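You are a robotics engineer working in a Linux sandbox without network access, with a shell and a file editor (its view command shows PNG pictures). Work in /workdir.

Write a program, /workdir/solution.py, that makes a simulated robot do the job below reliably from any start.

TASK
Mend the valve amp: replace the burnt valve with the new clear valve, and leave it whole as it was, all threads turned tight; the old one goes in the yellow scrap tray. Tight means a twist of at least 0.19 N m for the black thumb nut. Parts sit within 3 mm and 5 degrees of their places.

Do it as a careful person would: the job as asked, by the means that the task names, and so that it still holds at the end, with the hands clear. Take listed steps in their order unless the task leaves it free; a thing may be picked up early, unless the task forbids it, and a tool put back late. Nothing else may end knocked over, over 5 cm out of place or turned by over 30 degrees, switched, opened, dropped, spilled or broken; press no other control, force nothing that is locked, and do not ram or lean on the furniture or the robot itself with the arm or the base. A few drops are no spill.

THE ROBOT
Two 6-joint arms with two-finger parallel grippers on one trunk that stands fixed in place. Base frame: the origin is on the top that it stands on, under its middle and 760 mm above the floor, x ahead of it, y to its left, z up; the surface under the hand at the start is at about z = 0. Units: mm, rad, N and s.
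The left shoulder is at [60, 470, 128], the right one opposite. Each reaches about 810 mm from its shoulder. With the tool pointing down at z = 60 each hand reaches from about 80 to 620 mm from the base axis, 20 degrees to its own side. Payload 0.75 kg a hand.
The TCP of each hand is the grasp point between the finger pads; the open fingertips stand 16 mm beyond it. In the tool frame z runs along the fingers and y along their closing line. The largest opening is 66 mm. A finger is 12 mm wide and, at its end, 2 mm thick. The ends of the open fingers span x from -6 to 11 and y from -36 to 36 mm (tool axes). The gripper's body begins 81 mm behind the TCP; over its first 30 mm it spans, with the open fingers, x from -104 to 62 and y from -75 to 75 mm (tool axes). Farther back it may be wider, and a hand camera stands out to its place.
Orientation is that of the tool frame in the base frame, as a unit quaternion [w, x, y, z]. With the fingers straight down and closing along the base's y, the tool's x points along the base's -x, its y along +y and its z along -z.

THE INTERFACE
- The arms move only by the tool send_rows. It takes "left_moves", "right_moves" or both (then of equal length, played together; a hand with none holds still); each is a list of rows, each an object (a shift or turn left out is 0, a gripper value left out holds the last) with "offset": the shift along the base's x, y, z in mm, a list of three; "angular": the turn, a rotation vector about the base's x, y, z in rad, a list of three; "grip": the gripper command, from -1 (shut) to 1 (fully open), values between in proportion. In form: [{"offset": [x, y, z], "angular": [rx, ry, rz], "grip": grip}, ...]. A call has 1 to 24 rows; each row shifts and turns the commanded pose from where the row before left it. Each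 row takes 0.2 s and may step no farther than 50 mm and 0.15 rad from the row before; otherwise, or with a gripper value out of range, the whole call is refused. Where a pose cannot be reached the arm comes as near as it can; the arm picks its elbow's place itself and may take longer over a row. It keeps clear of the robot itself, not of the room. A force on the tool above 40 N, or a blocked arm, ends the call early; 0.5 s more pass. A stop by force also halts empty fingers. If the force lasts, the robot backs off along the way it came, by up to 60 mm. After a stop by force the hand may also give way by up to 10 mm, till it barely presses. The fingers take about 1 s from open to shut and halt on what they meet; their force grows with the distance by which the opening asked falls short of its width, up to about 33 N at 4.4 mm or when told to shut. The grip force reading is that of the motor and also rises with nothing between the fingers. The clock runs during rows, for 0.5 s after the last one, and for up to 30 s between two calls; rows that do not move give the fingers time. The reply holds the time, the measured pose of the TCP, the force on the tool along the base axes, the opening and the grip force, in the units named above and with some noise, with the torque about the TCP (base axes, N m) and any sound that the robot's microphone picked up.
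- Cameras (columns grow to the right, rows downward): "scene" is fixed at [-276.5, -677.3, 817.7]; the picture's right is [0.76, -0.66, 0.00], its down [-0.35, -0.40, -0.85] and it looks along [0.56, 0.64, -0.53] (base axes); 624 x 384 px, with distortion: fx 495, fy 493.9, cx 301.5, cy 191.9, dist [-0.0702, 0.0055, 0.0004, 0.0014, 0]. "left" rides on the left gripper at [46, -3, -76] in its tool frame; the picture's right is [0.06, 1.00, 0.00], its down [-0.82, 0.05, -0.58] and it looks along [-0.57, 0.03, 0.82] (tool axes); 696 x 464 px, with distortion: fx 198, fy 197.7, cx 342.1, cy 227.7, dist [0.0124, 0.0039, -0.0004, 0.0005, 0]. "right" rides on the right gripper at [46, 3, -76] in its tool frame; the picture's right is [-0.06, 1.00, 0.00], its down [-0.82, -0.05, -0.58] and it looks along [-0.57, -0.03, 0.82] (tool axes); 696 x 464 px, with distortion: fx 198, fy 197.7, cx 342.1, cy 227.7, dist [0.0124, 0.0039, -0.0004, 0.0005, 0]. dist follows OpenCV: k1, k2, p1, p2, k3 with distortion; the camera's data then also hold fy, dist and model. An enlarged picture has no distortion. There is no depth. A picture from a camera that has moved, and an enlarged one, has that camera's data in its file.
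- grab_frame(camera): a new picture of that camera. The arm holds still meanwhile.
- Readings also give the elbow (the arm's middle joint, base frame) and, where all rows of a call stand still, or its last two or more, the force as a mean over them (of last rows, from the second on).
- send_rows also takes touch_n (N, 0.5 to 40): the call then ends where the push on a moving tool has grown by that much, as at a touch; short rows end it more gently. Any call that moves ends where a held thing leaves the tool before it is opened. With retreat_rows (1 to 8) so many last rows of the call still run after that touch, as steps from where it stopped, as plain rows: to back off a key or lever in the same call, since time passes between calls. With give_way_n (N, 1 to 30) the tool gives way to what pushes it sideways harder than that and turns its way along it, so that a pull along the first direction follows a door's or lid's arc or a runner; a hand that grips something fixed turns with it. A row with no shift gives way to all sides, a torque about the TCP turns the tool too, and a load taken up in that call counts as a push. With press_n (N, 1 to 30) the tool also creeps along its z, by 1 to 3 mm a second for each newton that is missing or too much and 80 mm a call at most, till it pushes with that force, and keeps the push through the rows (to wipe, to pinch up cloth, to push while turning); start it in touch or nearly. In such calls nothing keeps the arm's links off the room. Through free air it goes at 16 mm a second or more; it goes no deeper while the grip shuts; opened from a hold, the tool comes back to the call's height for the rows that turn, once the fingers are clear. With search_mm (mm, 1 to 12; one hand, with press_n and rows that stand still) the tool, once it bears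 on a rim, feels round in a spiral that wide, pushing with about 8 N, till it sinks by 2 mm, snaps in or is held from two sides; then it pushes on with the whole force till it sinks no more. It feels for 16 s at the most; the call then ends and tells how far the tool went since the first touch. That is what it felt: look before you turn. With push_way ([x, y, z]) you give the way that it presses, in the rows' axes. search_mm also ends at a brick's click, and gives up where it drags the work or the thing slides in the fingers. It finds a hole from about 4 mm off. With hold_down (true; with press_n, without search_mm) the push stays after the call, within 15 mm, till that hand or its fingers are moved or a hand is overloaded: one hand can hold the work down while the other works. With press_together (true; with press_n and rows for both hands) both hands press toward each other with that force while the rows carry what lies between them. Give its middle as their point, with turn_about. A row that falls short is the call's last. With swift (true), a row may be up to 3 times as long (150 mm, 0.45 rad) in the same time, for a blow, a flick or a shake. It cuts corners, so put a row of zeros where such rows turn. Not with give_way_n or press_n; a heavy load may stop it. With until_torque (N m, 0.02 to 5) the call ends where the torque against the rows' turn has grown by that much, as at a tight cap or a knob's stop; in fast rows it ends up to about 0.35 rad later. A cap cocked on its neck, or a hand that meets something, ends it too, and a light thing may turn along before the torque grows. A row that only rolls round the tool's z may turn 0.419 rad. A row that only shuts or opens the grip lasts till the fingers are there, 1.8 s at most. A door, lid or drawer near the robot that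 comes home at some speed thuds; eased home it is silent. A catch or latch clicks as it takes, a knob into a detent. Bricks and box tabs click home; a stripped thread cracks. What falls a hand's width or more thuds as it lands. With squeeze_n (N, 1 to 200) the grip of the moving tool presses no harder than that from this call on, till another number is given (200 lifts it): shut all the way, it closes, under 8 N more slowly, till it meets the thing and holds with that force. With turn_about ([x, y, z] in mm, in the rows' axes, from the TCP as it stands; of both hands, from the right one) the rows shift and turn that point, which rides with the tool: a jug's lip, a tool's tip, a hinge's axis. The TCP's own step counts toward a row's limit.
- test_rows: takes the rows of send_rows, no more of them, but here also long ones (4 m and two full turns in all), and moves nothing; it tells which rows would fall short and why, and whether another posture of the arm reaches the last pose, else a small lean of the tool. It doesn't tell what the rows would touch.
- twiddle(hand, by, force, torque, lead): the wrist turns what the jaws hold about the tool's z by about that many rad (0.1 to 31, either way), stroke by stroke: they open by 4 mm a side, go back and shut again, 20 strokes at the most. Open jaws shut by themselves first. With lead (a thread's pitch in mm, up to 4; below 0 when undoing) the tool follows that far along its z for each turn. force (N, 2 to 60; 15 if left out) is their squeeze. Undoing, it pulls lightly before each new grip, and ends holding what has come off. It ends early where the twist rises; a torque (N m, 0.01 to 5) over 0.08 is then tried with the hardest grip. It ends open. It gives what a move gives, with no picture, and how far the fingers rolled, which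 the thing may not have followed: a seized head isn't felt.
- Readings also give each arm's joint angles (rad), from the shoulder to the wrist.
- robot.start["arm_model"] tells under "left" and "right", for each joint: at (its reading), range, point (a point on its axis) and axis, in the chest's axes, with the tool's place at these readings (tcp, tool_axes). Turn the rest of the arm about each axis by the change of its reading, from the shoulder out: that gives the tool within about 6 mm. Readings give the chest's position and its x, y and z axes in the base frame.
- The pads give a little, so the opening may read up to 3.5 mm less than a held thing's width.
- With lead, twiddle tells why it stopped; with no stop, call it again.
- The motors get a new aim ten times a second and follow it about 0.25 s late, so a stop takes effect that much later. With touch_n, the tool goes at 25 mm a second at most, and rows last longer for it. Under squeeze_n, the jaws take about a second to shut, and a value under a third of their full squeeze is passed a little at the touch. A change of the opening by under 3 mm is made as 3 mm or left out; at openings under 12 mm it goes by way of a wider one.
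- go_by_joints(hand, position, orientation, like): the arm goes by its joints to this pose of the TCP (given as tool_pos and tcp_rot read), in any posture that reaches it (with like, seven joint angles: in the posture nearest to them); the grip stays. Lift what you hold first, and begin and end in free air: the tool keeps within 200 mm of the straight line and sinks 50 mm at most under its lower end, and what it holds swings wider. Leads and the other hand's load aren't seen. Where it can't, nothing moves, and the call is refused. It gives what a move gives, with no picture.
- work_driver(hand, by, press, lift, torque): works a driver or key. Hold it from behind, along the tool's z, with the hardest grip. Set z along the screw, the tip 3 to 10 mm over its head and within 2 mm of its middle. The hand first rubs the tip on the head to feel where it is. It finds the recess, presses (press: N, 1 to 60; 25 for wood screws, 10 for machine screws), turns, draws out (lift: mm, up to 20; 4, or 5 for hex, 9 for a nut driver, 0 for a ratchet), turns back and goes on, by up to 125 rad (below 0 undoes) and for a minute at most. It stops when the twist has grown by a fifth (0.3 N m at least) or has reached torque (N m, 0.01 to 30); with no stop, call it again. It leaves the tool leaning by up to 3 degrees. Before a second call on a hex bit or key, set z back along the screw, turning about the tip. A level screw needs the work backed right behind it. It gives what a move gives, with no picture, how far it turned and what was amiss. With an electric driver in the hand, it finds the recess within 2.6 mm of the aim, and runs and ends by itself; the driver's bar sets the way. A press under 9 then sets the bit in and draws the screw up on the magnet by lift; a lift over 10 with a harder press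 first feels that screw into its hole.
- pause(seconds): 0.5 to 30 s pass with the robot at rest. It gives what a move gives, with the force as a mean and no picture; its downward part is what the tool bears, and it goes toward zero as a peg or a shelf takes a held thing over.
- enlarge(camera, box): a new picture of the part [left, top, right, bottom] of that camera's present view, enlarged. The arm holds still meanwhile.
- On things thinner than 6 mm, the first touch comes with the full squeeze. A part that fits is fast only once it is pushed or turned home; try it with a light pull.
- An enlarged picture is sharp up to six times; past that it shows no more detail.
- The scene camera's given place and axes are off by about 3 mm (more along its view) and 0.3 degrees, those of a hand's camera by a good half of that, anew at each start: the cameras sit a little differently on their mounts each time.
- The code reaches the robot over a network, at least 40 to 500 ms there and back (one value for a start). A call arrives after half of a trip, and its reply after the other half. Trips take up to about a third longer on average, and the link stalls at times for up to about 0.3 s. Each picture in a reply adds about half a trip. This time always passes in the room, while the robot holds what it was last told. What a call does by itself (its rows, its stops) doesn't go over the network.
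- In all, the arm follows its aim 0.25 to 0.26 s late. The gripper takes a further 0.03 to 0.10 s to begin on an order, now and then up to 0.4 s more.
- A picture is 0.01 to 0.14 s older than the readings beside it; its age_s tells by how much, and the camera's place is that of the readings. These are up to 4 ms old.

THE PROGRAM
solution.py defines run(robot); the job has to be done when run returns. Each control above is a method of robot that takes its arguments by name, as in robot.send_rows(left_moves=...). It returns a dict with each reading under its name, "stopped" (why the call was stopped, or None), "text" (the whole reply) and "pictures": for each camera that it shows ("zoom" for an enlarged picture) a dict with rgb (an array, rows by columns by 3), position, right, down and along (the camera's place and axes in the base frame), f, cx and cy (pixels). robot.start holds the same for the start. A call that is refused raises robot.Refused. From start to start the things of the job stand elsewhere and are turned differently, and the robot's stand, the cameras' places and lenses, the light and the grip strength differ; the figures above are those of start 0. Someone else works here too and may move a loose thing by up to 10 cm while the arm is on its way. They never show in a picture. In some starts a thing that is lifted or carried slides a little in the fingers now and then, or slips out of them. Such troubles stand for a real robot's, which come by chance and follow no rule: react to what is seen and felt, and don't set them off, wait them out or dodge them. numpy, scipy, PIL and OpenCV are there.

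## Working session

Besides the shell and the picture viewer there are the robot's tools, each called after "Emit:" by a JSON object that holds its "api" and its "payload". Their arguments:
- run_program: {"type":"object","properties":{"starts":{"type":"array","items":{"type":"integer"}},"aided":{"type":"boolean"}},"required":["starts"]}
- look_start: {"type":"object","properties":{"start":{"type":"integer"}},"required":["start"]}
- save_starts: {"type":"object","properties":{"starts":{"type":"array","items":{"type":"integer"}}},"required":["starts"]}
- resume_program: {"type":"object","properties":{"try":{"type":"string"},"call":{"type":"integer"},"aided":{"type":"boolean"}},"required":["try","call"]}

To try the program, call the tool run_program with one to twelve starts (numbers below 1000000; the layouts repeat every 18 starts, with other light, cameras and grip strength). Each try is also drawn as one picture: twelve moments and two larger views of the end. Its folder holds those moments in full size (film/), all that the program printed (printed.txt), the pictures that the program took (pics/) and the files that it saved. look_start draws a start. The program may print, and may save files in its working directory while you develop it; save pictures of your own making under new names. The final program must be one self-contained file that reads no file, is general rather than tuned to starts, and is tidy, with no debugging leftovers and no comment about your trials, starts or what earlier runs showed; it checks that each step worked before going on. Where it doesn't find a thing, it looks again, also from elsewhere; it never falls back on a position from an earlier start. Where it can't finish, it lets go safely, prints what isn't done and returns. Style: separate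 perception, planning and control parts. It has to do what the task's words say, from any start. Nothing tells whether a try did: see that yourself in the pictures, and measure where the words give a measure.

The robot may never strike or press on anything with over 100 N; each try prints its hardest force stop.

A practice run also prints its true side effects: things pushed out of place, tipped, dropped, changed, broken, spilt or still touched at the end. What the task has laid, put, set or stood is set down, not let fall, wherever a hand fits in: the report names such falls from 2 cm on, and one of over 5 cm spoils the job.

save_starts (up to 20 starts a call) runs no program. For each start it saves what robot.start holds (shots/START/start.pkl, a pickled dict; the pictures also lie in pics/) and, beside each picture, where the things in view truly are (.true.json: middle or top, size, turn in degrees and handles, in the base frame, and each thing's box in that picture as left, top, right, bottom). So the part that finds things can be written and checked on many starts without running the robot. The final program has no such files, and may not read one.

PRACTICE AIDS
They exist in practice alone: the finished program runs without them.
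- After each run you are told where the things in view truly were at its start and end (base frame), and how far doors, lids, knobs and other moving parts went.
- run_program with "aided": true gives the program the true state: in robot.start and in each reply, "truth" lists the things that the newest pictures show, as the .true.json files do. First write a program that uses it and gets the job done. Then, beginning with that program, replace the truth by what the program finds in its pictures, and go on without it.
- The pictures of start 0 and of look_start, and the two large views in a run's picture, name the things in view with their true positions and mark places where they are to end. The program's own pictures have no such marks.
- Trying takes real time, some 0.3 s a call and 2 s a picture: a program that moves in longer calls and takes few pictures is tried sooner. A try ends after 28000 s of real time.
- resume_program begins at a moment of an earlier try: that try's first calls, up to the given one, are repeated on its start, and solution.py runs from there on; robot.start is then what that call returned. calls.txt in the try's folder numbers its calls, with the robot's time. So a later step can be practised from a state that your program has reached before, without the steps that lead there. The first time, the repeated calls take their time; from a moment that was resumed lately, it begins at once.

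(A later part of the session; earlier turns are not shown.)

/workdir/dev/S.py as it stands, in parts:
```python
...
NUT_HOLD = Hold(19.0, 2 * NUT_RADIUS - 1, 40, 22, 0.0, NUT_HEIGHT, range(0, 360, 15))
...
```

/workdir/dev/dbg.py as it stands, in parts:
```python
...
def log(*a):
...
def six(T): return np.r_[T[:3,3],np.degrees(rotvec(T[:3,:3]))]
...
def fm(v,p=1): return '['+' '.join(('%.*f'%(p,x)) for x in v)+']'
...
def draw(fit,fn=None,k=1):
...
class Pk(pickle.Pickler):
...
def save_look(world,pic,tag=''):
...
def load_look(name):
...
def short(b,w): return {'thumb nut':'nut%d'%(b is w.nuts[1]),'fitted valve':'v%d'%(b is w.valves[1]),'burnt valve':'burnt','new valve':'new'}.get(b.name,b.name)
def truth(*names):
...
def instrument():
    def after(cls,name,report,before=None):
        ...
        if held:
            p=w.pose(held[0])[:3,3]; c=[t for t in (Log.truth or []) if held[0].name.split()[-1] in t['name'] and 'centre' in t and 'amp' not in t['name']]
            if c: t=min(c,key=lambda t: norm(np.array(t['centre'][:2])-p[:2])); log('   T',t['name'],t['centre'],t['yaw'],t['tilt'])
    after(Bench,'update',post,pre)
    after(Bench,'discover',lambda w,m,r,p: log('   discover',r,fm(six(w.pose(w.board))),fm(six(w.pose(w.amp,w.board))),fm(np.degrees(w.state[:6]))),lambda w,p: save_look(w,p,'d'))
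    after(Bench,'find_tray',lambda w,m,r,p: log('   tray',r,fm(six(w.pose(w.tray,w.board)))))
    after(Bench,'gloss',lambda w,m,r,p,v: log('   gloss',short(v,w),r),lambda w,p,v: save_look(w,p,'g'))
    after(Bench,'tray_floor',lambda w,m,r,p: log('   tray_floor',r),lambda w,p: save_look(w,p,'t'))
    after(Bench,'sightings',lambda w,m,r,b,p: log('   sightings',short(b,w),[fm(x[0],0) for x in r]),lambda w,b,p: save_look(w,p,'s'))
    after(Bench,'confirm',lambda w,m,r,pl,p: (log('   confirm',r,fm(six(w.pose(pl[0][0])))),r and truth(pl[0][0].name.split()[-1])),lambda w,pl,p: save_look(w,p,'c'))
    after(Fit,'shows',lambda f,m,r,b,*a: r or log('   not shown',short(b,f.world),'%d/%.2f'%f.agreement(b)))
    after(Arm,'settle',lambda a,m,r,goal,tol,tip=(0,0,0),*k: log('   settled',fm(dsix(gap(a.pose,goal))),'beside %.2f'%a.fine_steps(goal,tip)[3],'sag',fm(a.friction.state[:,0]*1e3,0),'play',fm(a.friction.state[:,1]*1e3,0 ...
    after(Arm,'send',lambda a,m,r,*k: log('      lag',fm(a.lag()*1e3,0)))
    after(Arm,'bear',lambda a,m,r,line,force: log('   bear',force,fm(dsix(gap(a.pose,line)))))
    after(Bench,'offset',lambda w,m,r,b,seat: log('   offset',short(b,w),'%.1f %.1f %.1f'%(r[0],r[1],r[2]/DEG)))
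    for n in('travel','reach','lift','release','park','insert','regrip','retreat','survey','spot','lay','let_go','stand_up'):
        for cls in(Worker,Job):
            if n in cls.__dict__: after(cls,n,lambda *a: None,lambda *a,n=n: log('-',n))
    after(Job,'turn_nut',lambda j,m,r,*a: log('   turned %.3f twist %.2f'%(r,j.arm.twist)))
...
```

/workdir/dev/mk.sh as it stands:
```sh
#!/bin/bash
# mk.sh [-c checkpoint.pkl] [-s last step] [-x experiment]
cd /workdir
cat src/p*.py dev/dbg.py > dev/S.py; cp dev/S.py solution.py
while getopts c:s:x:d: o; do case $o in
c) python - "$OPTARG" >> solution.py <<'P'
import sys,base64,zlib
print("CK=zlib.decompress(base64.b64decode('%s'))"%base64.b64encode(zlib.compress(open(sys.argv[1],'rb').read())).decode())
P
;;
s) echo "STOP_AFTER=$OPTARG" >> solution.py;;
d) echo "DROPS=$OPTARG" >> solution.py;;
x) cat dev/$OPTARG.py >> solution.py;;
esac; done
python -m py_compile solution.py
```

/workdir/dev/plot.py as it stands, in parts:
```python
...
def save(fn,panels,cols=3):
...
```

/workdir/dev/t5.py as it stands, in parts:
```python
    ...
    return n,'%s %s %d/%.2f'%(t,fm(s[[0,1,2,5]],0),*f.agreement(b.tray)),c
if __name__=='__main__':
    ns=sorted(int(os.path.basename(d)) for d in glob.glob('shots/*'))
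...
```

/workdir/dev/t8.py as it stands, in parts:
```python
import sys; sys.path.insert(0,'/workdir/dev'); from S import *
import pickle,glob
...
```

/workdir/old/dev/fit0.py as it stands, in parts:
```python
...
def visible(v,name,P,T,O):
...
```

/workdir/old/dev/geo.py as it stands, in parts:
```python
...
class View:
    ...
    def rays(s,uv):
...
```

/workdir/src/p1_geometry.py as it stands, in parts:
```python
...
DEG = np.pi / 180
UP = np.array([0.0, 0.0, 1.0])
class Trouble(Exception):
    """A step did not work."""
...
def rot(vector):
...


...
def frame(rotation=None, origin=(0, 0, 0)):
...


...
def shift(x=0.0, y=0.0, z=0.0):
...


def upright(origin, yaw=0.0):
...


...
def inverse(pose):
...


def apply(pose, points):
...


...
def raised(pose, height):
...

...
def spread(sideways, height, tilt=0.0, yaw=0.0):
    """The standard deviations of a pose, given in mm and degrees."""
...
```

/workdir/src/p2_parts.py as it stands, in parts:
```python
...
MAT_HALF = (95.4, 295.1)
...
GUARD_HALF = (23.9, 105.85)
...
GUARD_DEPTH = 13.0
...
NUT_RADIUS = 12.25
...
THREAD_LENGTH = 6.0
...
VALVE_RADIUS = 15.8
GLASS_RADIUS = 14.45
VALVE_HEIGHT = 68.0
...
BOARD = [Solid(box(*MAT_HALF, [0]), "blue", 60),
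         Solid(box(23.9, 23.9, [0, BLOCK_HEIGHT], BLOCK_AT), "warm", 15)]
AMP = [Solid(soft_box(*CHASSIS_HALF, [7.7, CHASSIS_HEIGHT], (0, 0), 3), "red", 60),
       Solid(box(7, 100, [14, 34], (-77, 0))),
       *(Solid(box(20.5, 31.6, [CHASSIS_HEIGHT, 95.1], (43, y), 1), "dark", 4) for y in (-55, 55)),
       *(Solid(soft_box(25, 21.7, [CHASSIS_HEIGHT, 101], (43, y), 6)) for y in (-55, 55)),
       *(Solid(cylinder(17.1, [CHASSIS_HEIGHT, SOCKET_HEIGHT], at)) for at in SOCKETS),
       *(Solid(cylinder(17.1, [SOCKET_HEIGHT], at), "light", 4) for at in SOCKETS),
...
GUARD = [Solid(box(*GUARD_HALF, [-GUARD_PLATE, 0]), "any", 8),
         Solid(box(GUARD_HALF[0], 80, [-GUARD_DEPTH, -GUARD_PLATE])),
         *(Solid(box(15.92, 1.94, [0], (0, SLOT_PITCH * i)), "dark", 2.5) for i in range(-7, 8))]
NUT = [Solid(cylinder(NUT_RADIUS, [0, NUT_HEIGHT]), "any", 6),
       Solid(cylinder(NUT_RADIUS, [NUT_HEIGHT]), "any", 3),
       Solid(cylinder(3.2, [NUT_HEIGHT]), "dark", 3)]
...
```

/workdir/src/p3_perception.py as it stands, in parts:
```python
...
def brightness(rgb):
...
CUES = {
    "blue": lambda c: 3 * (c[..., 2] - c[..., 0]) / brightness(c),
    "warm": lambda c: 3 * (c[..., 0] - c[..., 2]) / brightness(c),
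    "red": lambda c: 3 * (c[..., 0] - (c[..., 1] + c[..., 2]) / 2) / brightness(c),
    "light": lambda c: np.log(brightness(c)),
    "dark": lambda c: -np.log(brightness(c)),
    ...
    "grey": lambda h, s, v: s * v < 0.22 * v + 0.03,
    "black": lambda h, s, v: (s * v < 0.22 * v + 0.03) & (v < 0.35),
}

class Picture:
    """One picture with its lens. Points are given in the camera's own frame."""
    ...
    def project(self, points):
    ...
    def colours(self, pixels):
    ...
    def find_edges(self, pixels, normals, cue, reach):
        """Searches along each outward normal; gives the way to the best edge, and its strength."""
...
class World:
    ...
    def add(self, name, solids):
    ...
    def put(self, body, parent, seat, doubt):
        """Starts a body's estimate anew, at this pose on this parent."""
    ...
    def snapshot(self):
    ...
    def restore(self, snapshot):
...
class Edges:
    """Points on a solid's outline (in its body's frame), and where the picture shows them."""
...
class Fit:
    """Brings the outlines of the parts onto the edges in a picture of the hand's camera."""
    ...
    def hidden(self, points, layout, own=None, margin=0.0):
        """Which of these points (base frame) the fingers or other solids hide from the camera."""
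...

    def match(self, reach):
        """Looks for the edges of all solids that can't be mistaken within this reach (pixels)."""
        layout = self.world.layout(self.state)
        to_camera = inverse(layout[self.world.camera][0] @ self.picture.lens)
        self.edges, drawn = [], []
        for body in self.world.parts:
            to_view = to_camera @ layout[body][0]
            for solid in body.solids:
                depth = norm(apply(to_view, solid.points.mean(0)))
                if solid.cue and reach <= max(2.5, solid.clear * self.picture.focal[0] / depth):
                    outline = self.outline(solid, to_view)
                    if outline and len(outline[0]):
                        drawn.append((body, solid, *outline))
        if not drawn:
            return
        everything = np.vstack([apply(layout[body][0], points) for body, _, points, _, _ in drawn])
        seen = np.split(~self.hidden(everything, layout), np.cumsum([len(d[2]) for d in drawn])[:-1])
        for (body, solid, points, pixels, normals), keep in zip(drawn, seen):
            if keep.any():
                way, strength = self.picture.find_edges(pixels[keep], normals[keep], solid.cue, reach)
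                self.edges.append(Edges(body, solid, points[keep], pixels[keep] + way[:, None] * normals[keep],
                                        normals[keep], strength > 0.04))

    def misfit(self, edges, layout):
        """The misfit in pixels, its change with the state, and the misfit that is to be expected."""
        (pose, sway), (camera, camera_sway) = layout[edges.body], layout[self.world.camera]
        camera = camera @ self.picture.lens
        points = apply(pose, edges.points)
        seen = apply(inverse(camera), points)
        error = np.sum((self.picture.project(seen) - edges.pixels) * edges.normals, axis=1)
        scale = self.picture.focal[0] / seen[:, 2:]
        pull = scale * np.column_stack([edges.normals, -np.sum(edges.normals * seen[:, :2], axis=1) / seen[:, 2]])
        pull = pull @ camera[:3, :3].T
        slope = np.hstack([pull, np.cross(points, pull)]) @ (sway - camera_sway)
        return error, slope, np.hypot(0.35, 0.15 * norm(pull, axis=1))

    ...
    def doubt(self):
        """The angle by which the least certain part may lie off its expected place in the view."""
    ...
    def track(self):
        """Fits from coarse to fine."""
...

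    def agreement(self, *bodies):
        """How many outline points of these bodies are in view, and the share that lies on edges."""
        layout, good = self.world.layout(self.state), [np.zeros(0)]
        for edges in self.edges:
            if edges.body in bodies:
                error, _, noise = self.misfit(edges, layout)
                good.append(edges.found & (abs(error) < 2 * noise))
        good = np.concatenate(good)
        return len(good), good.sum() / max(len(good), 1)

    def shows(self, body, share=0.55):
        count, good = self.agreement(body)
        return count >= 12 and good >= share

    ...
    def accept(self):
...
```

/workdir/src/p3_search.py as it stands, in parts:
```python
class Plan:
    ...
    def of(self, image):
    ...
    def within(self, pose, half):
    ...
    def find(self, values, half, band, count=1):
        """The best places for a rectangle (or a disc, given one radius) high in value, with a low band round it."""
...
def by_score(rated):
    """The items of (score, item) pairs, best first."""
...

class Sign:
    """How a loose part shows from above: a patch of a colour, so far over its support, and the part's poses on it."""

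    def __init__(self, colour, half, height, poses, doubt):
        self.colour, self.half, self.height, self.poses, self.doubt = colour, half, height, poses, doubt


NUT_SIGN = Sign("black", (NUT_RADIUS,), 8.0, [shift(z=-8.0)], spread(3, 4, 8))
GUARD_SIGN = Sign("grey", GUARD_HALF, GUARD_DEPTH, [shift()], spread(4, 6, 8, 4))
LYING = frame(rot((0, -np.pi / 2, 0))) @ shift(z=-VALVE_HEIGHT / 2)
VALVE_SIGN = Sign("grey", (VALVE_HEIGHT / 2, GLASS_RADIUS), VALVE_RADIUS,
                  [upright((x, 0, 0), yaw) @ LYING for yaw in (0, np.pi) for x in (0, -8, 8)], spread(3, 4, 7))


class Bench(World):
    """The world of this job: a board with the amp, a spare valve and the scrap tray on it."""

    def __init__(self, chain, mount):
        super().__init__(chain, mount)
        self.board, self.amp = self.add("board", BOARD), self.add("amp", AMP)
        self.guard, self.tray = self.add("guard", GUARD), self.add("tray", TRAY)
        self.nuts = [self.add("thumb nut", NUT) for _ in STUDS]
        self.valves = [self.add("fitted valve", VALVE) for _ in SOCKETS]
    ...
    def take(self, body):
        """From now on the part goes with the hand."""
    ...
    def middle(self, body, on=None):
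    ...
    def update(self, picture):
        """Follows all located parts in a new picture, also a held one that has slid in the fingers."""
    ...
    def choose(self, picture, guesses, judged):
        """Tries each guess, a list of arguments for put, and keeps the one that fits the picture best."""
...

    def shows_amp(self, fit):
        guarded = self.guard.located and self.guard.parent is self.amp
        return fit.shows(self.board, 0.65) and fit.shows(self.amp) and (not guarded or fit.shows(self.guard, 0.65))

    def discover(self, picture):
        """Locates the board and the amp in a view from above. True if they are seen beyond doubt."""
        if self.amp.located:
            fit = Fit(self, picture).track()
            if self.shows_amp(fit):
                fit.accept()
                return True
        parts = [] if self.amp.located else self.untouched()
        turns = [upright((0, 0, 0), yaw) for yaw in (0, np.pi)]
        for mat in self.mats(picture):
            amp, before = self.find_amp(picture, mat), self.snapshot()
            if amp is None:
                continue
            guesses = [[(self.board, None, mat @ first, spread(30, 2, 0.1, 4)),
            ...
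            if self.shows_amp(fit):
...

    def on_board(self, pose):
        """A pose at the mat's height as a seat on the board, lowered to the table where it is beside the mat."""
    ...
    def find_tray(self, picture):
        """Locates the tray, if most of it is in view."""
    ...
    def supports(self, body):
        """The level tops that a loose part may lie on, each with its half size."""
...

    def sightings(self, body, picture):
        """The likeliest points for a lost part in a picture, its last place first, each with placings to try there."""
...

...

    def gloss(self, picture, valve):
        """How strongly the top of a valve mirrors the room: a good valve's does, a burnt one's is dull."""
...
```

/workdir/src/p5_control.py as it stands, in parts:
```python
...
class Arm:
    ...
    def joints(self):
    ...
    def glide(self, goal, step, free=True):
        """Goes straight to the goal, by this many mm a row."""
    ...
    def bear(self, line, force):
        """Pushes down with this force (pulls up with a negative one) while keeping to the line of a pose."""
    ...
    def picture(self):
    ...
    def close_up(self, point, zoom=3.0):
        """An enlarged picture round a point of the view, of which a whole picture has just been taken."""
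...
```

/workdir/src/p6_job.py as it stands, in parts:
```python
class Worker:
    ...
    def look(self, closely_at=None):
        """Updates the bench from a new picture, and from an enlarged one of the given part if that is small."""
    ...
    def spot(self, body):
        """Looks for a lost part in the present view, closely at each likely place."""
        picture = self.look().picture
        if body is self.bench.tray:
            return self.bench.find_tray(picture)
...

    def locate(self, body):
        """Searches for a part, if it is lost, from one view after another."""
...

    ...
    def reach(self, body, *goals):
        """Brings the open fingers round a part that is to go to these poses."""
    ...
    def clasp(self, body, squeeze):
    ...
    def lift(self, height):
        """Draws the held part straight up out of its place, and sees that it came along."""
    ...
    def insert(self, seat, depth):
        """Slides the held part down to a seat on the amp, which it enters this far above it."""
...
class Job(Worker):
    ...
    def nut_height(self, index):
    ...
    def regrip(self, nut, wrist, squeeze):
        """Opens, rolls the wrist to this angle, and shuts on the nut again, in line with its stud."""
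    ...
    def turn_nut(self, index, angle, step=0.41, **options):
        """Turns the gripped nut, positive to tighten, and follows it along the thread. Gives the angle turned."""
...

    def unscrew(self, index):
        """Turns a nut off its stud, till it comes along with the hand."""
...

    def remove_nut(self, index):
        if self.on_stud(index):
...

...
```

```bash
cd /workdir; cat > dev/ed.py <<'P'
def sub(f,a,b):
    f='/workdir/'+f; s=open(f).read(); assert s.count(a)==1,(f,a,s.count(a)); open(f,'w').write(s.replace(a,b))
def between(f,a,b,new):
    f='/workdir/'+f; s=open(f).read(); i=s.index(a); j=s.index(b,i) if b else len(s); open(f,'w').write(s[:i]+new+s[j:])
P
python - <<'P'
import sys; sys.path.insert(0,'/workdir/dev'); from ed import *
f='src/p3_perception.py'
sub(f,'''    "black": lambda h, s, v: (s * v < 0.22 * v + 0.03) & (v < 0.35),
''','''    "dark": lambda h, s, v: v < 0.65 * cv2.morphologyEx(v, cv2.MORPH_CLOSE, np.ones((35, 35), np.uint8)),
''')
between(f,'    def match(self, reach):','    def misfit(','''    def visible(self, solids):
        """The outlines of these (body, solid) pairs as far as they are in view: body, solid, points, pixels, normals."""
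        layout = self.world.layout(self.state)
        to_camera = inverse(layout[self.world.camera][0] @ self.picture.lens)
        drawn = [(body, solid, self.outline(solid, to_camera @ layout[body][0])) for body, solid in solids]
        drawn = [(body, solid, outline) for body, solid, outline in drawn if outline and len(outline[0])]
        if not drawn:
            return []
        points = [apply(layout[body][0], outline[0]) for body, _, outline in drawn]
        seen = np.split(~self.hidden(np.vstack(points), layout), np.cumsum([len(each) for each in points])[:-1])
        return [(body, solid, *(values[keep] for values in outline))
                for (body, solid, outline), keep in zip(drawn, seen) if keep.any()]

    def match(self, reach):
        """Looks for the edges of all solids that can't be mistaken within this reach (pixels)."""
        layout, solids = self.world.layout(self.state), []
        for body in self.world.parts:
            for solid in body.solids:
                depth = norm(apply(layout[body][0], solid.points.mean(0)) - layout[self.world.camera][0][:3, 3])
                if solid.cue and reach <= max(2.5, solid.clear * self.picture.focal[0] / depth):
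                    solids.append((body, solid))
        self.edges = []
        for body, solid, points, pixels, normals in self.visible(solids):
            way, strength = self.picture.find_edges(pixels, normals, solid.cue, reach)
            self.edges.append(Edges(body, solid, points, pixels + way[:, None] * normals, normals, strength > 0.04))

    def slide(self, body, reach):
        """Shifts a body's outline sideways by up to reach mm. Gives the best contrast along it, and that shift."""
        steps = np.arange(-reach, reach + 0.1, 1.5)
        shifts = np.stack(np.meshgrid(steps, steps, [0.0]), -1).reshape(-1, 3)
        to_camera = inverse(self.world.pose(self.world.camera) @ self.picture.lens)
        total, count = np.zeros(len(shifts)), 20
        for _, solid, points, _, normals in self.visible([(body, solid) for solid in body.solids if solid.cue]):
            pixels = self.picture.project(apply(to_camera, apply(self.world.pose(body), points) + shifts[:, None]))
            inner, outer = (self.picture.colours(pixels + way * normals) for way in (-2, 2))
            contrast = (1.7 * norm(inner - outer, axis=-1) / brightness((inner + outer) / 2) if solid.cue == "any"
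                        else CUES[solid.cue](inner) - CUES[solid.cue](outer))
            total, count = total + np.clip(contrast, 0, 0.4).sum(1), count + len(points)
        return total.max() / count, shifts[np.argmax(total)]

''')
sub(f,'''    def agreement(self, *bodies):
        """How many outline points of these bodies are in view, and the share that lies on edges."""''','''    def agreement(self, *things):
        """How many outline points of these bodies or solids are in view, and the share that lies on edges."""''')
sub(f,'            if edges.body in bodies:','            if edges.body in things or edges.solid in things:')
sub(f,'''    def shows(self, body, share=0.55):
        count, good = self.agreement(body)''','''    def shows(self, thing, share=0.55):
        count, good = self.agreement(thing)''')
f='src/p3_search.py'
between(f,'class Sign:','class Bench(','''class Sign:
    """How a loose part shows from above: as a patch of a colour, so far over its support.

    The part has one of the given poses on that patch, shifted by up to reach.
    """

    def __init__(self, colour, half, height, poses, reach, doubt):
        self.colour, self.half, self.height = colour, half, height
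        self.poses, self.reach, self.doubt = poses, reach, doubt


LYING = frame(rot((0, -np.pi / 2, 0))) @ shift(z=-VALVE_HEIGHT / 2)
NUT_SIGN = Sign("dark", (NUT_RADIUS,), 8.0, [shift(z=-8.0)], 6, spread(2, 4, 8))
GUARD_SIGN = Sign("grey", GUARD_HALF, GUARD_DEPTH, [shift()], 6, spread(4, 6, 8, 4))
VALVE_SIGN = Sign("dark", (GLASS_RADIUS,), VALVE_RADIUS,
                  [upright((0, 0, 0), yaw * DEG) @ LYING @ shift(z=16) for yaw in range(0, 360, 6)], 18, spread(2, 3, 4))


''')
between(f,'    def shows_amp(','        parts = [] if','''    def discover(self, picture):
        """Locates the board and the amp in a view from above. True if they are seen beyond doubt."""
        if self.amp.located:
            fit = Fit(self, picture).track()
            if fit.shows(BOARD[0], 0.65) and fit.shows(AMP[0], 0.65):
                fit.accept()
                return True
''')
sub(f,'''            if self.shows_amp(fit):
                fit.accept()
                return True
            self.restore''','''            if fit.shows(self.board, 0.65) and fit.shows(self.amp) and (not parts or fit.shows(self.guard, 0.6)):
                fit.accept()
                return True
            self.restore''')
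between(f,'    def sightings(','    def gloss(','''    def sign(self, body):
        return NUT_SIGN if body.solids is NUT else GUARD_SIGN if body.solids is GUARD else VALVE_SIGN

    def patches(self, body, picture):
        """The patches of a picture that are likeliest to be a lost part, as poses on the board."""
        sign, rated = self.sign(body), []
        mask = picture.mask(sign.colour)
        for top, surface, half in self.supports(body):
            plan = self.plan(picture, surface[:3, 3] + sign.height * UP, max(half) + 20, 2.5, by_parts=True)
            for score, patch in plan.find(plan.of(mask) * plan.within(surface, np.add(half, 15)), sign.half, 6, 5):
                seat = self.on_board(patch) if top is self.board else inverse(self.pose(self.board)) @ patch
                if score > 0.2:
                    rated.append((score + 0.2 * np.all(abs(seat[:2, 3]) < MAT_HALF), seat))
        return by_score(rated)[:4]

    def recognise(self, body, patch, picture):
        """Locates a lost part, if a close picture shows it at this patch."""
        sign, before, rated = self.sign(body), self.snapshot(), []
        for pose in sign.poses:
            self.put(body, self.board, patch @ pose, sign.doubt)
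            contrast, way = Fit(self, picture).slide(body, sign.reach)
            rated.append((contrast, shift(*way @ self.pose(self.board)[:3, :3]) @ body.seat))
        self.restore(before)
        return self.confirm([(body, self.board, seat, sign.doubt) for seat in by_score(rated)[:3]], picture, 0.68)

    def recall(self, body, picture):
        """Locates a lost part, if a close picture shows it where it last rested."""
        return self.confirm([(body, body.parent, body.seat, spread(2, 2, 2, 2 * (body is self.guard)))], picture, 0.58)

    def confirm(self, placings, picture, share):
        body, before = placings[0][0], self.snapshot()
        fit = self.choose(picture, [[placing] for placing in placings], [body])
        if fit.shows(body, share) and fit.agreement(body)[0] > 30:
            fit.accept()
        else:
            self.restore(before)
        return body.located

''')
f='src/p6_job.py'
between(f,'        picture = self.look().picture\n        if body is self.bench.tray','    def locate(','''        bench, picture = self.bench, self.look().picture
        if body is bench.tray:
            return bench.find_tray(picture)
        return bench.recall(body, self.arm.close_up(bench.middle(body))) or any(
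            bench.recognise(body, patch, self.arm.close_up((bench.pose(bench.board) @ patch)[:3, 3]))
            for patch in bench.patches(body, picture))

''')
between(f,'    def unscrew(','    def remove_nut(','''    def comes_off(self, nut):
        """Pulls lightly at the gripped nut, and takes it along if it follows."""
        arm, bench, start = self.arm, self.bench, self.arm.pose
        bench.take(nut)
        arm.glide(raised(start, 6), 2, free=False)
        if arm.pose[2, 3] > start[2, 3] + 3:
            self.lift(10)
            return True
        bench.put(nut, *bench.taken_from, spread(0.1, 0.3))
        arm.bear(start, 0)
        return False

    def unscrew(self, index):
        """Turns a nut off its stud, till it comes along with the hand."""
        arm, nut = self.arm, self.bench.nuts[index]
        self.reach(nut)
        left = (THREAD_LENGTH - self.nut_height(index)) / self.LEAD
        if left < 2 * np.pi:
            self.clasp(nut, NUT_HOLD.squeeze)
            if self.comes_off(nut):
                return
        for stroke in range(14):
            self.regrip(nut, -arm.WRIST_RANGE, NUT_HOLD.squeeze if stroke else 200)
            if not stroke:
                left += self.turn_nut(index, -0.5, 0.05)
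            left += self.turn_nut(index, arm.joints[5] - arm.WRIST_RANGE)
            if left < 0 and self.comes_off(nut):
                return
        raise Trouble("a thumb nut does not come off")

''')
f='dev/dbg.py'
between(f,"    after(Bench,'sightings'","    after(Fit,'shows'","""    after(Bench,'patches',lambda w,m,r,b,p: log('   patches',short(b,w),[fm((w.pose(w.board)@x)[:3,3],0) for x in r]),lambda w,b,p: save_look(w,p,'s'))
    after(Bench,'confirm',lambda w,m,r,pl,p,sh: r and (log('   confirm',r,fm(six(w.pose(pl[0][0]))),'mid',fm(w.middle(pl[0][0]))),truth(pl[0][0].name.split()[-1])),lambda w,pl,p,sh: save_look(w,p,'c'))
""")
P
bash dev/mk.sh; cat > dev/t11.py <<'P'
import sys; sys.path.insert(0,'/workdir/dev'); from S import *
import glob,time
def zoomed(w,p,point,zoom=3.):
    """a stand-in for enlarge(), resampled from the whole picture"""
    d=apply(inverse(w.pose(w.camera)),point); d/=norm(d); x=np.cross([0,1,0],d); x/=norm(x); R=np.column_stack([x,np.cross(d,x),d])
    q=Picture.__new__(Picture); q.__dict__.update(p.__dict__); q.focal=p.focal*zoom; q.centre=p.size/2; q.dist=np.zeros(5); q.lens=frame(R)
    u,v=np.meshgrid(np.arange(p.size[0]),np.arange(p.size[1])); rays=np.stack([(u-q.centre[0])/q.focal[0],(v-q.centre[1])/q.focal[1],np.ones(u.shape)],-1)*100
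    q.rgb=p.colours(p.project(rays@R.T)); return q
if __name__=='__main__':
  shows=Fit.shows; last={}
  def sh(f,b,*a): last['a']=f.agreement(b); last['f']=draw(f); last['m']=f.world.middle(b); return shows(f,b,*a)
  Fit.shows=sh; ims=[]
  for f in sorted(glob.glob(sys.argv[1]))[:int(sys.argv[2])]:
    w,p=load_look(f[:-4]); b=[b for b in w.bodies if b.solids and not b.located][0]; out=[]; t=time.time()
    for patch in w.patches(b,p):
        pt=(w.pose(w.board)@patch)[:3,3]; snap=w.snapshot(); r=w.recognise(b,patch,zoomed(w,p,pt)); out.append('%s%s%d/%.2f'%('OK'*r,fm(last['m'],0),*last['a'])); w.restore(snap)
        if last['a'][1]>0.6: ims.append(last['f'][132:332,248:448])
    print(f[-9:-4],short(b,w),*out,'%.0fs'%(time.time()-t))
  ims+=[0*ims[0]]*(-len(ims)%7); Image.fromarray(np.vstack([np.hstack(ims[i:i+7]) for i in range(0,len(ims),7)])).save('v/m.png')
P
python dev/t11.py 'runs/032_start0/L*s.pkl' 20
```

```text
L093s nut0 [279 160 153]70/0.20 [185 163 62]60/0.25 [279 201 153]45/0.20 [257 -32 12]27/0.22 2s
L100s nut0 [245 64 153]94/0.52 [282 69 153]90/0.20 [216 247 62]46/0.22 [278 146 153]82/0.18 3s
L107s nut0 [181 154 62]64/0.27 OK[248 64 153]79/0.82 [280 97 153]81/0.20 [279 70 153]86/0.23 3s
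L282s guard [498 488 15]284/0.04 [240 179 154]408/0.36 [325 428 26]361/0.13 [141 455 15]349/0.05 3s
L344s burnt [258 417 29]44/0.34 [248 417 29]49/0.31 [265 41 79]68/0.59 [304 190 79]44/0.32 6s
L351s burnt [258 416 29]51/0.31 [251 416 29]54/0.31 [242 -29 29]41/0.20 OK[267 39 79]81/0.69 5s
L358s burnt [257 416 29]41/0.22 [212 185 79]57/0.28 [240 -27 29]31/0.26 [255 416 29]31/0.42 5s
L365s burnt [298 405 29]41/0.32 [242 54 29]36/0.47 [246 378 29]36/0.31 [211 51 79]84/0.39 5s
L372s burnt [256 414 29]53/0.34 [252 415 29]51/0.27 OK[266 39 79]79/0.70 [263 49 29]23/0.65 5s
L379s burnt [238 390 29]40/0.23 [256 405 29]40/0.35 [265 40 79]69/0.52 [275 21 29]58/0.31 6s
L386s burnt [301 406 29]44/0.32 [256 407 29]40/0.33 [228 -21 29]63/0.41 [266 65 79]89/0.37 5s
L393s burnt [251 425 29]56/0.27 [257 423 29]55/0.36 [268 26 29]31/0.42 [266 40 79]66/0.52 5s
L400s burnt [256 424 29]47/0.45 [223 -22 29]35/0.37 [235 344 42]72/0.36 [196 346 29]69/0.35 6s
L407s burnt [266 41 79]58/0.60 [261 423 29]64/0.34 [309 244 79]44/0.30 [255 424 29]58/0.33 6s
L414s burnt [280 5 29]25/0.60 [242 178 79]23/0.48 [310 126 79]32/0.22 [264 72 79]56/0.39 5s
L421s burnt [238 430 29]68/0.26 [246 182 79]30/0.30 [211 20 79]49/0.33 [256 -21 29]8/0.50 6s
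L428s burnt [265 429 29]70/0.30 [313 120 79]44/0.43 [294 107 79]33/0.27 [506 464 18]57/0.21 5s
L439s burnt [258 419 29]43/0.37 [250 417 29]51/0.33 [310 191 79]42/0.33 [265 40 79]64/0.56 6s
L446s burnt [259 417 29]51/0.31 [250 415 29]56/0.27 [278 -8 29]51/0.25 [265 40 79]81/0.59 6s
L453s burnt [225 -18 29]51/0.41 [256 418 29]43/0.28 [257 416 29]22/0.45 [230 188 79]60/0.25 6s
```

View /workdir/v/m.png

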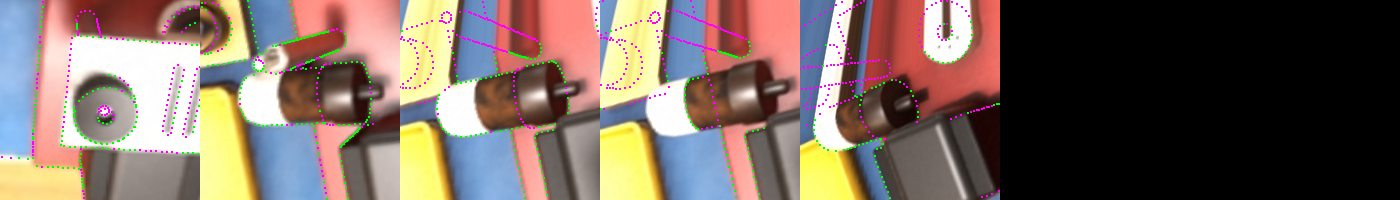

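```bash
cd /workdir && ls && wc -l src/*.py && cat src/p1_geometry.py src/p2_parts.py
```

```text
__pycache__
bak
dev
old
pics
runs
shots
solution.py
src
start0
v
  166 src/p1_geometry.py
  103 src/p2_parts.py
  361 src/p3_perception.py
  292 src/p3_search.py
  234 src/p4_planning.py
  225 src/p5_control.py
  501 src/p6_job.py
 1882 total
"""Mend the valve amp: guard off, burnt valve to the scrap tray, new valve in, guard and nuts back.

Units are mm, rad, N and s. Poses are 4 x 4 matrices, twists are (shift, turn) six-vectors.
"""
from contextlib import suppress

import cv2
import numpy as np
from numpy.linalg import norm
from scipy.ndimage import gaussian_filter1d
from scipy.spatial import ConvexHull, cKDTree
from scipy.spatial.transform import Rotation

DEG = np.pi / 180
UP = np.array([0.0, 0.0, 1.0])


class Trouble(Exception):
    """A step did not work."""


# ======================================================================================
# Geometry
# ======================================================================================

def rot(vector):
    return cv2.Rodrigues(np.array(vector, float))[0]


def rotvec(matrix):
    return Rotation.from_matrix(matrix).as_rotvec()


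def frame(rotation=None, origin=(0, 0, 0)):
    pose = np.eye(4)
    pose[:3, 3] = origin
    if rotation is not None:
        pose[:3, :3] = rotation
    return pose


def quaternion_frame(quaternion, origin):
    return frame(Rotation.from_quat(np.roll(quaternion, -1)).as_matrix(), origin)


def quaternion_of(pose):
    return np.roll(Rotation.from_matrix(pose[:3, :3]).as_quat(), 1)


def axes_frame(axes, origin):
    return frame(Rotation.from_matrix(np.array(axes, float).T).as_matrix(), origin)


def shift(x=0.0, y=0.0, z=0.0):
    return frame(None, (x, y, z))


def upright(origin, yaw=0.0):
    return frame(rot((0, 0, yaw)), origin)


def small(twist):
    return frame(rot(twist[3:]), twist[:3])


def inverse(pose):
    return frame(pose[:3, :3].T, -pose[:3, :3].T @ pose[:3, 3])


def apply(pose, points):
    return np.asarray(points, float) @ pose[:3, :3].T + pose[:3, 3]


def gap(start, goal):
    """The shift and turn, in base axes, that lead from one pose to another."""
    return np.r_[goal[:3, 3] - start[:3, 3], rotvec(goal[:3, :3] @ start[:3, :3].T)]


def moved(pose, twist):
    return frame(rot(twist[3:]) @ pose[:3, :3], pose[:3, 3] + twist[:3])


def twist_map(pose):
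    """Maps a twist in a frame's own axes to the same motion about the base's origin."""
    result = np.zeros((6, 6))
    result[:3, :3] = result[3:, 3:] = pose[:3, :3]
    result[:3, 3:] = np.cross(pose[:3, 3], pose[:3, :3].T).T
    return result


def yaw_of(pose):
    """The heading that lies square to the frame's y axis."""
    return np.arctan2(-pose[0, 1], pose[1, 1])


def tilt_of(pose):
    return np.arccos(min(abs(pose[2, 2]), 1.0))


def raised(pose, height):
    return shift(z=height) @ pose


def heading_way(yaw):
    return np.array([np.cos(yaw), np.sin(yaw), 0.0])


def spread(sideways, height, tilt=0.0, yaw=0.0):
    """The standard deviations of a pose, given in mm and degrees."""
    return np.array([sideways, sideways, height, tilt * DEG, tilt * DEG, yaw * DEG])


def wrap(angle, period=2 * np.pi):
    return (angle + period / 2) % period - period / 2


def pointing_down(point, yaw, lean=0.0):
    """A tool pose with the camera behind the fingers, which lean forward along the heading."""
    return frame(rot((0, 0, yaw)) @ rot((0, np.pi - lean, 0)), point)


class Chain:
    """The kinematics of one arm, from the robot's own description of it."""

    def __init__(self, start, side):
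        model = start["arm_model"][side]
        chest = axes_frame(start["chest axes"], start["chest position"])
        self.live = [i for i, axis in enumerate(model["axis"]) if norm(axis) > 0.5]
        self.zero = np.array(model["at"])[self.live]
        self.limits = np.array(model["range"])[self.live]
        self.points = apply(chest, np.array(model["point"])[self.live])
        axes = np.array(model["axis"])[self.live] @ chest[:3, :3].T
        self.axes = axes / norm(axes, axis=1, keepdims=True)
        self.tool = chest @ axes_frame(model["tool_axes"], model["tcp"])
        self.shoulder = self.points[1]

    def forward(self, joints):
        """The tool's pose, and each joint's twist about the base's origin as a column."""
        pose, axes, points = np.eye(4), [], []
        for axis, point, angle in zip(self.axes, self.points, joints - self.zero):
            axes.append(pose[:3, :3] @ axis)
            points.append(apply(pose, point))
            turn = rot(axis * angle)
            pose = pose @ frame(turn, point - turn @ point)
        return pose @ self.tool, np.hstack([np.cross(points, axes), axes]).T

    def solve(self, goal, joints):
        """The joint angles next to the given ones that reach the goal, or None."""
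        for _ in range(25):
            pose, twists = self.forward(joints)
            error = gap(pose, goal)
            if norm(error[:3]) < 0.01 and norm(error[3:]) < 5e-5:
                return joints
            twists[:3] += np.cross(twists[3:].T, pose[:3, 3]).T
            step = np.linalg.lstsq(twists, error, rcond=None)[0]
            joints = joints + step * min(1.0, 0.4 / norm(step))
        return None

    def torques(self, joints, force):
        """The joint torques (N m) with which the tool exerts this force."""
        pose, twists = self.forward(joints)
        return (twists[:3].T + np.cross(twists[3:].T, pose[:3, 3])) @ force / 1000

    def allows(self, joints, margin=0.05):
        return joints is not None and bool(np.all((joints > self.limits[:, 0] + margin)
                                                  & (joints < self.limits[:, 1] - margin)))


# ======================================================================================
# The parts: their shapes, each in its own frame with z up
# ======================================================================================

class Solid:
    """A convex piece of a part, or a flat marking on it.

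    The cue says how its outline stands out in a picture (None: it only hides other things);
    clear is how far from that outline, in mm, no other edge can be taken for it.
    """

    def __init__(self, points, cue=None, clear=0.0):
        self.points, self.cue, self.clear = np.array(points, float), cue, clear
        self.planes, self.skin = None, self.points
        if np.ptp(self.points[:, 2]) > 0:
            hull = ConvexHull(self.points)
            self.planes = np.unique(hull.equations.round(5), axis=0)
            steps = np.ceil(np.ptp(self.points, axis=0).max() / 5)
            mixes = [(a, b, steps - a - b) for a in np.arange(steps + 1) for b in np.arange(steps + 1 - a)]
            skin = (np.array(mixes) / steps @ self.points[hull.simplices]).reshape(-1, 3)
            self.skin = skin[np.unique(np.round(skin / 5), axis=0, return_index=True)[1]]


def box(half_x, half_y, heights, at=(0, 0), radius=0.0):
    """The corners of a box whose upright edges may be rounded."""
    angles = np.radians([a + b for a in (0, 90, 180, 270) for b in (1, 30, 60, 89)])
    ways = np.column_stack([np.cos(angles), np.sin(angles)])
    rim = at + np.sign(ways) * (half_x - radius, half_y - radius) + radius * ways
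    return [(x, y, z) for x, y in np.unique(rim, axis=0) for z in heights]


def soft_box(half_x, half_y, heights, at, radius):
    """The corners of a box whose upright and upper edges are rounded."""
    points = box(half_x, half_y, heights[:1], at, radius)
    for angle in np.radians([0, 30, 60, 90]):
        inset = radius * (1 - np.cos(angle))
        points += box(half_x - inset, half_y - inset, [heights[1] - radius * (1 - np.sin(angle))], at, radius - inset)
    return points


def lathe(profile, at=(0, 0)):
    angles = np.arange(32) * np.pi / 16
    return [(at[0] + r * np.cos(a), at[1] + r * np.sin(a), z) for r, z in profile for a in angles]


def cylinder(radius, heights, at=(0, 0)):
    return lathe([(radius, z) for z in heights], at)


MAT_HALF = (95.4, 295.1)
MAT_HEIGHT = 11.0
BLOCK_AT = (-44.8, -185.0)
BLOCK_HEIGHT = 14.1
CHASSIS_HALF = (69.95, 114.75)
CHASSIS_HEIGHT = 50.3
STUDS = ((-25.0, -92.0), (-25.0, 92.0))
STUD_HEIGHT = 153.0
SOCKETS = ((-25.0, -36.0), (-25.0, 36.0))
SOCKET_HEIGHT = 62.5
GUARD_AT = (-25.0, 0.0)
GUARD_HALF = (23.9, 105.85)
GUARD_HEIGHT = 141.0
GUARD_PLATE = 2.2
GUARD_DEPTH = 13.0
SLOT_PITCH = 9.0
NUT_RADIUS = 12.25
NUT_HEIGHT = 12.0
THREAD_LENGTH = 6.0
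THREAD_PITCH = 1.0
VALVE_RADIUS = 15.8
GLASS_RADIUS = 14.45
VALVE_HEIGHT = 68.0
PIN_LENGTH = 11.5
CONTACT_LENGTH = 8.5
TRAY_HALF = (51.0, 51.0)
TRAY_FLOOR = 4.0
TRAY_HEIGHT = 20.0

BOARD = [Solid(box(*MAT_HALF, [0]), "blue", 60),
         Solid(box(23.9, 23.9, [0, BLOCK_HEIGHT], BLOCK_AT), "warm", 15)]
AMP = [Solid(soft_box(*CHASSIS_HALF, [7.7, CHASSIS_HEIGHT], (0, 0), 3), "red", 60),
       Solid(box(7, 100, [14, 34], (-77, 0))),
       *(Solid(box(20.5, 31.6, [CHASSIS_HEIGHT, 95.1], (43, y), 1), "dark", 4) for y in (-55, 55)),
       *(Solid(soft_box(25, 21.7, [CHASSIS_HEIGHT, 101], (43, y), 6)) for y in (-55, 55)),
       *(Solid(cylinder(17.1, [CHASSIS_HEIGHT, SOCKET_HEIGHT], at)) for at in SOCKETS),
       *(Solid(cylinder(17.1, [SOCKET_HEIGHT], at), "light", 4) for at in SOCKETS),
       *(Solid(cylinder(4.6, [SOCKET_HEIGHT], at), "dark", 2.5) for at in SOCKETS),
       *(Solid(cylinder(5.4, [CHASSIS_HEIGHT, GUARD_HEIGHT - 3], at), "any", 3) for at in STUDS),
       *(Solid(cylinder(3, [GUARD_HEIGHT - 3, STUD_HEIGHT - 1.5], at)) for at in STUDS),
       *(Solid(cylinder(2.05, [STUD_HEIGHT], at), "light", 1.5) for at in STUDS)]
GUARD = [Solid(box(*GUARD_HALF, [-GUARD_PLATE, 0]), "any", 8),
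         Solid(box(GUARD_HALF[0], 80, [-GUARD_DEPTH, -GUARD_PLATE])),
         *(Solid(box(15.92, 1.94, [0], (0, SLOT_PITCH * i)), "dark", 2.5) for i in range(-7, 8))]
NUT = [Solid(cylinder(NUT_RADIUS, [0, NUT_HEIGHT]), "any", 6),
       Solid(cylinder(NUT_RADIUS, [NUT_HEIGHT]), "any", 3),
       Solid(cylinder(3.2, [NUT_HEIGHT]), "dark", 3)]
VALVE = [Solid(cylinder(VALVE_RADIUS, [0, 17.4]), "dark", 4),
         Solid(lathe([(GLASS_RADIUS, 17.4), (GLASS_RADIUS, 56), (12.5, 63), (3, VALVE_HEIGHT)]), "any", 4)]
TRAY = [Solid(box(*TRAY_HALF, [0, TRAY_FLOOR])),
        *(Solid(box(2, TRAY_HALF[1], [0, TRAY_HEIGHT], (side * (TRAY_HALF[0] - 2), 0))) for side in (-1, 1)),
        *(Solid(box(TRAY_HALF[0], 2, [0, TRAY_HEIGHT], (0, side * (TRAY_HALF[1] - 2)))) for side in (-1, 1))]
```

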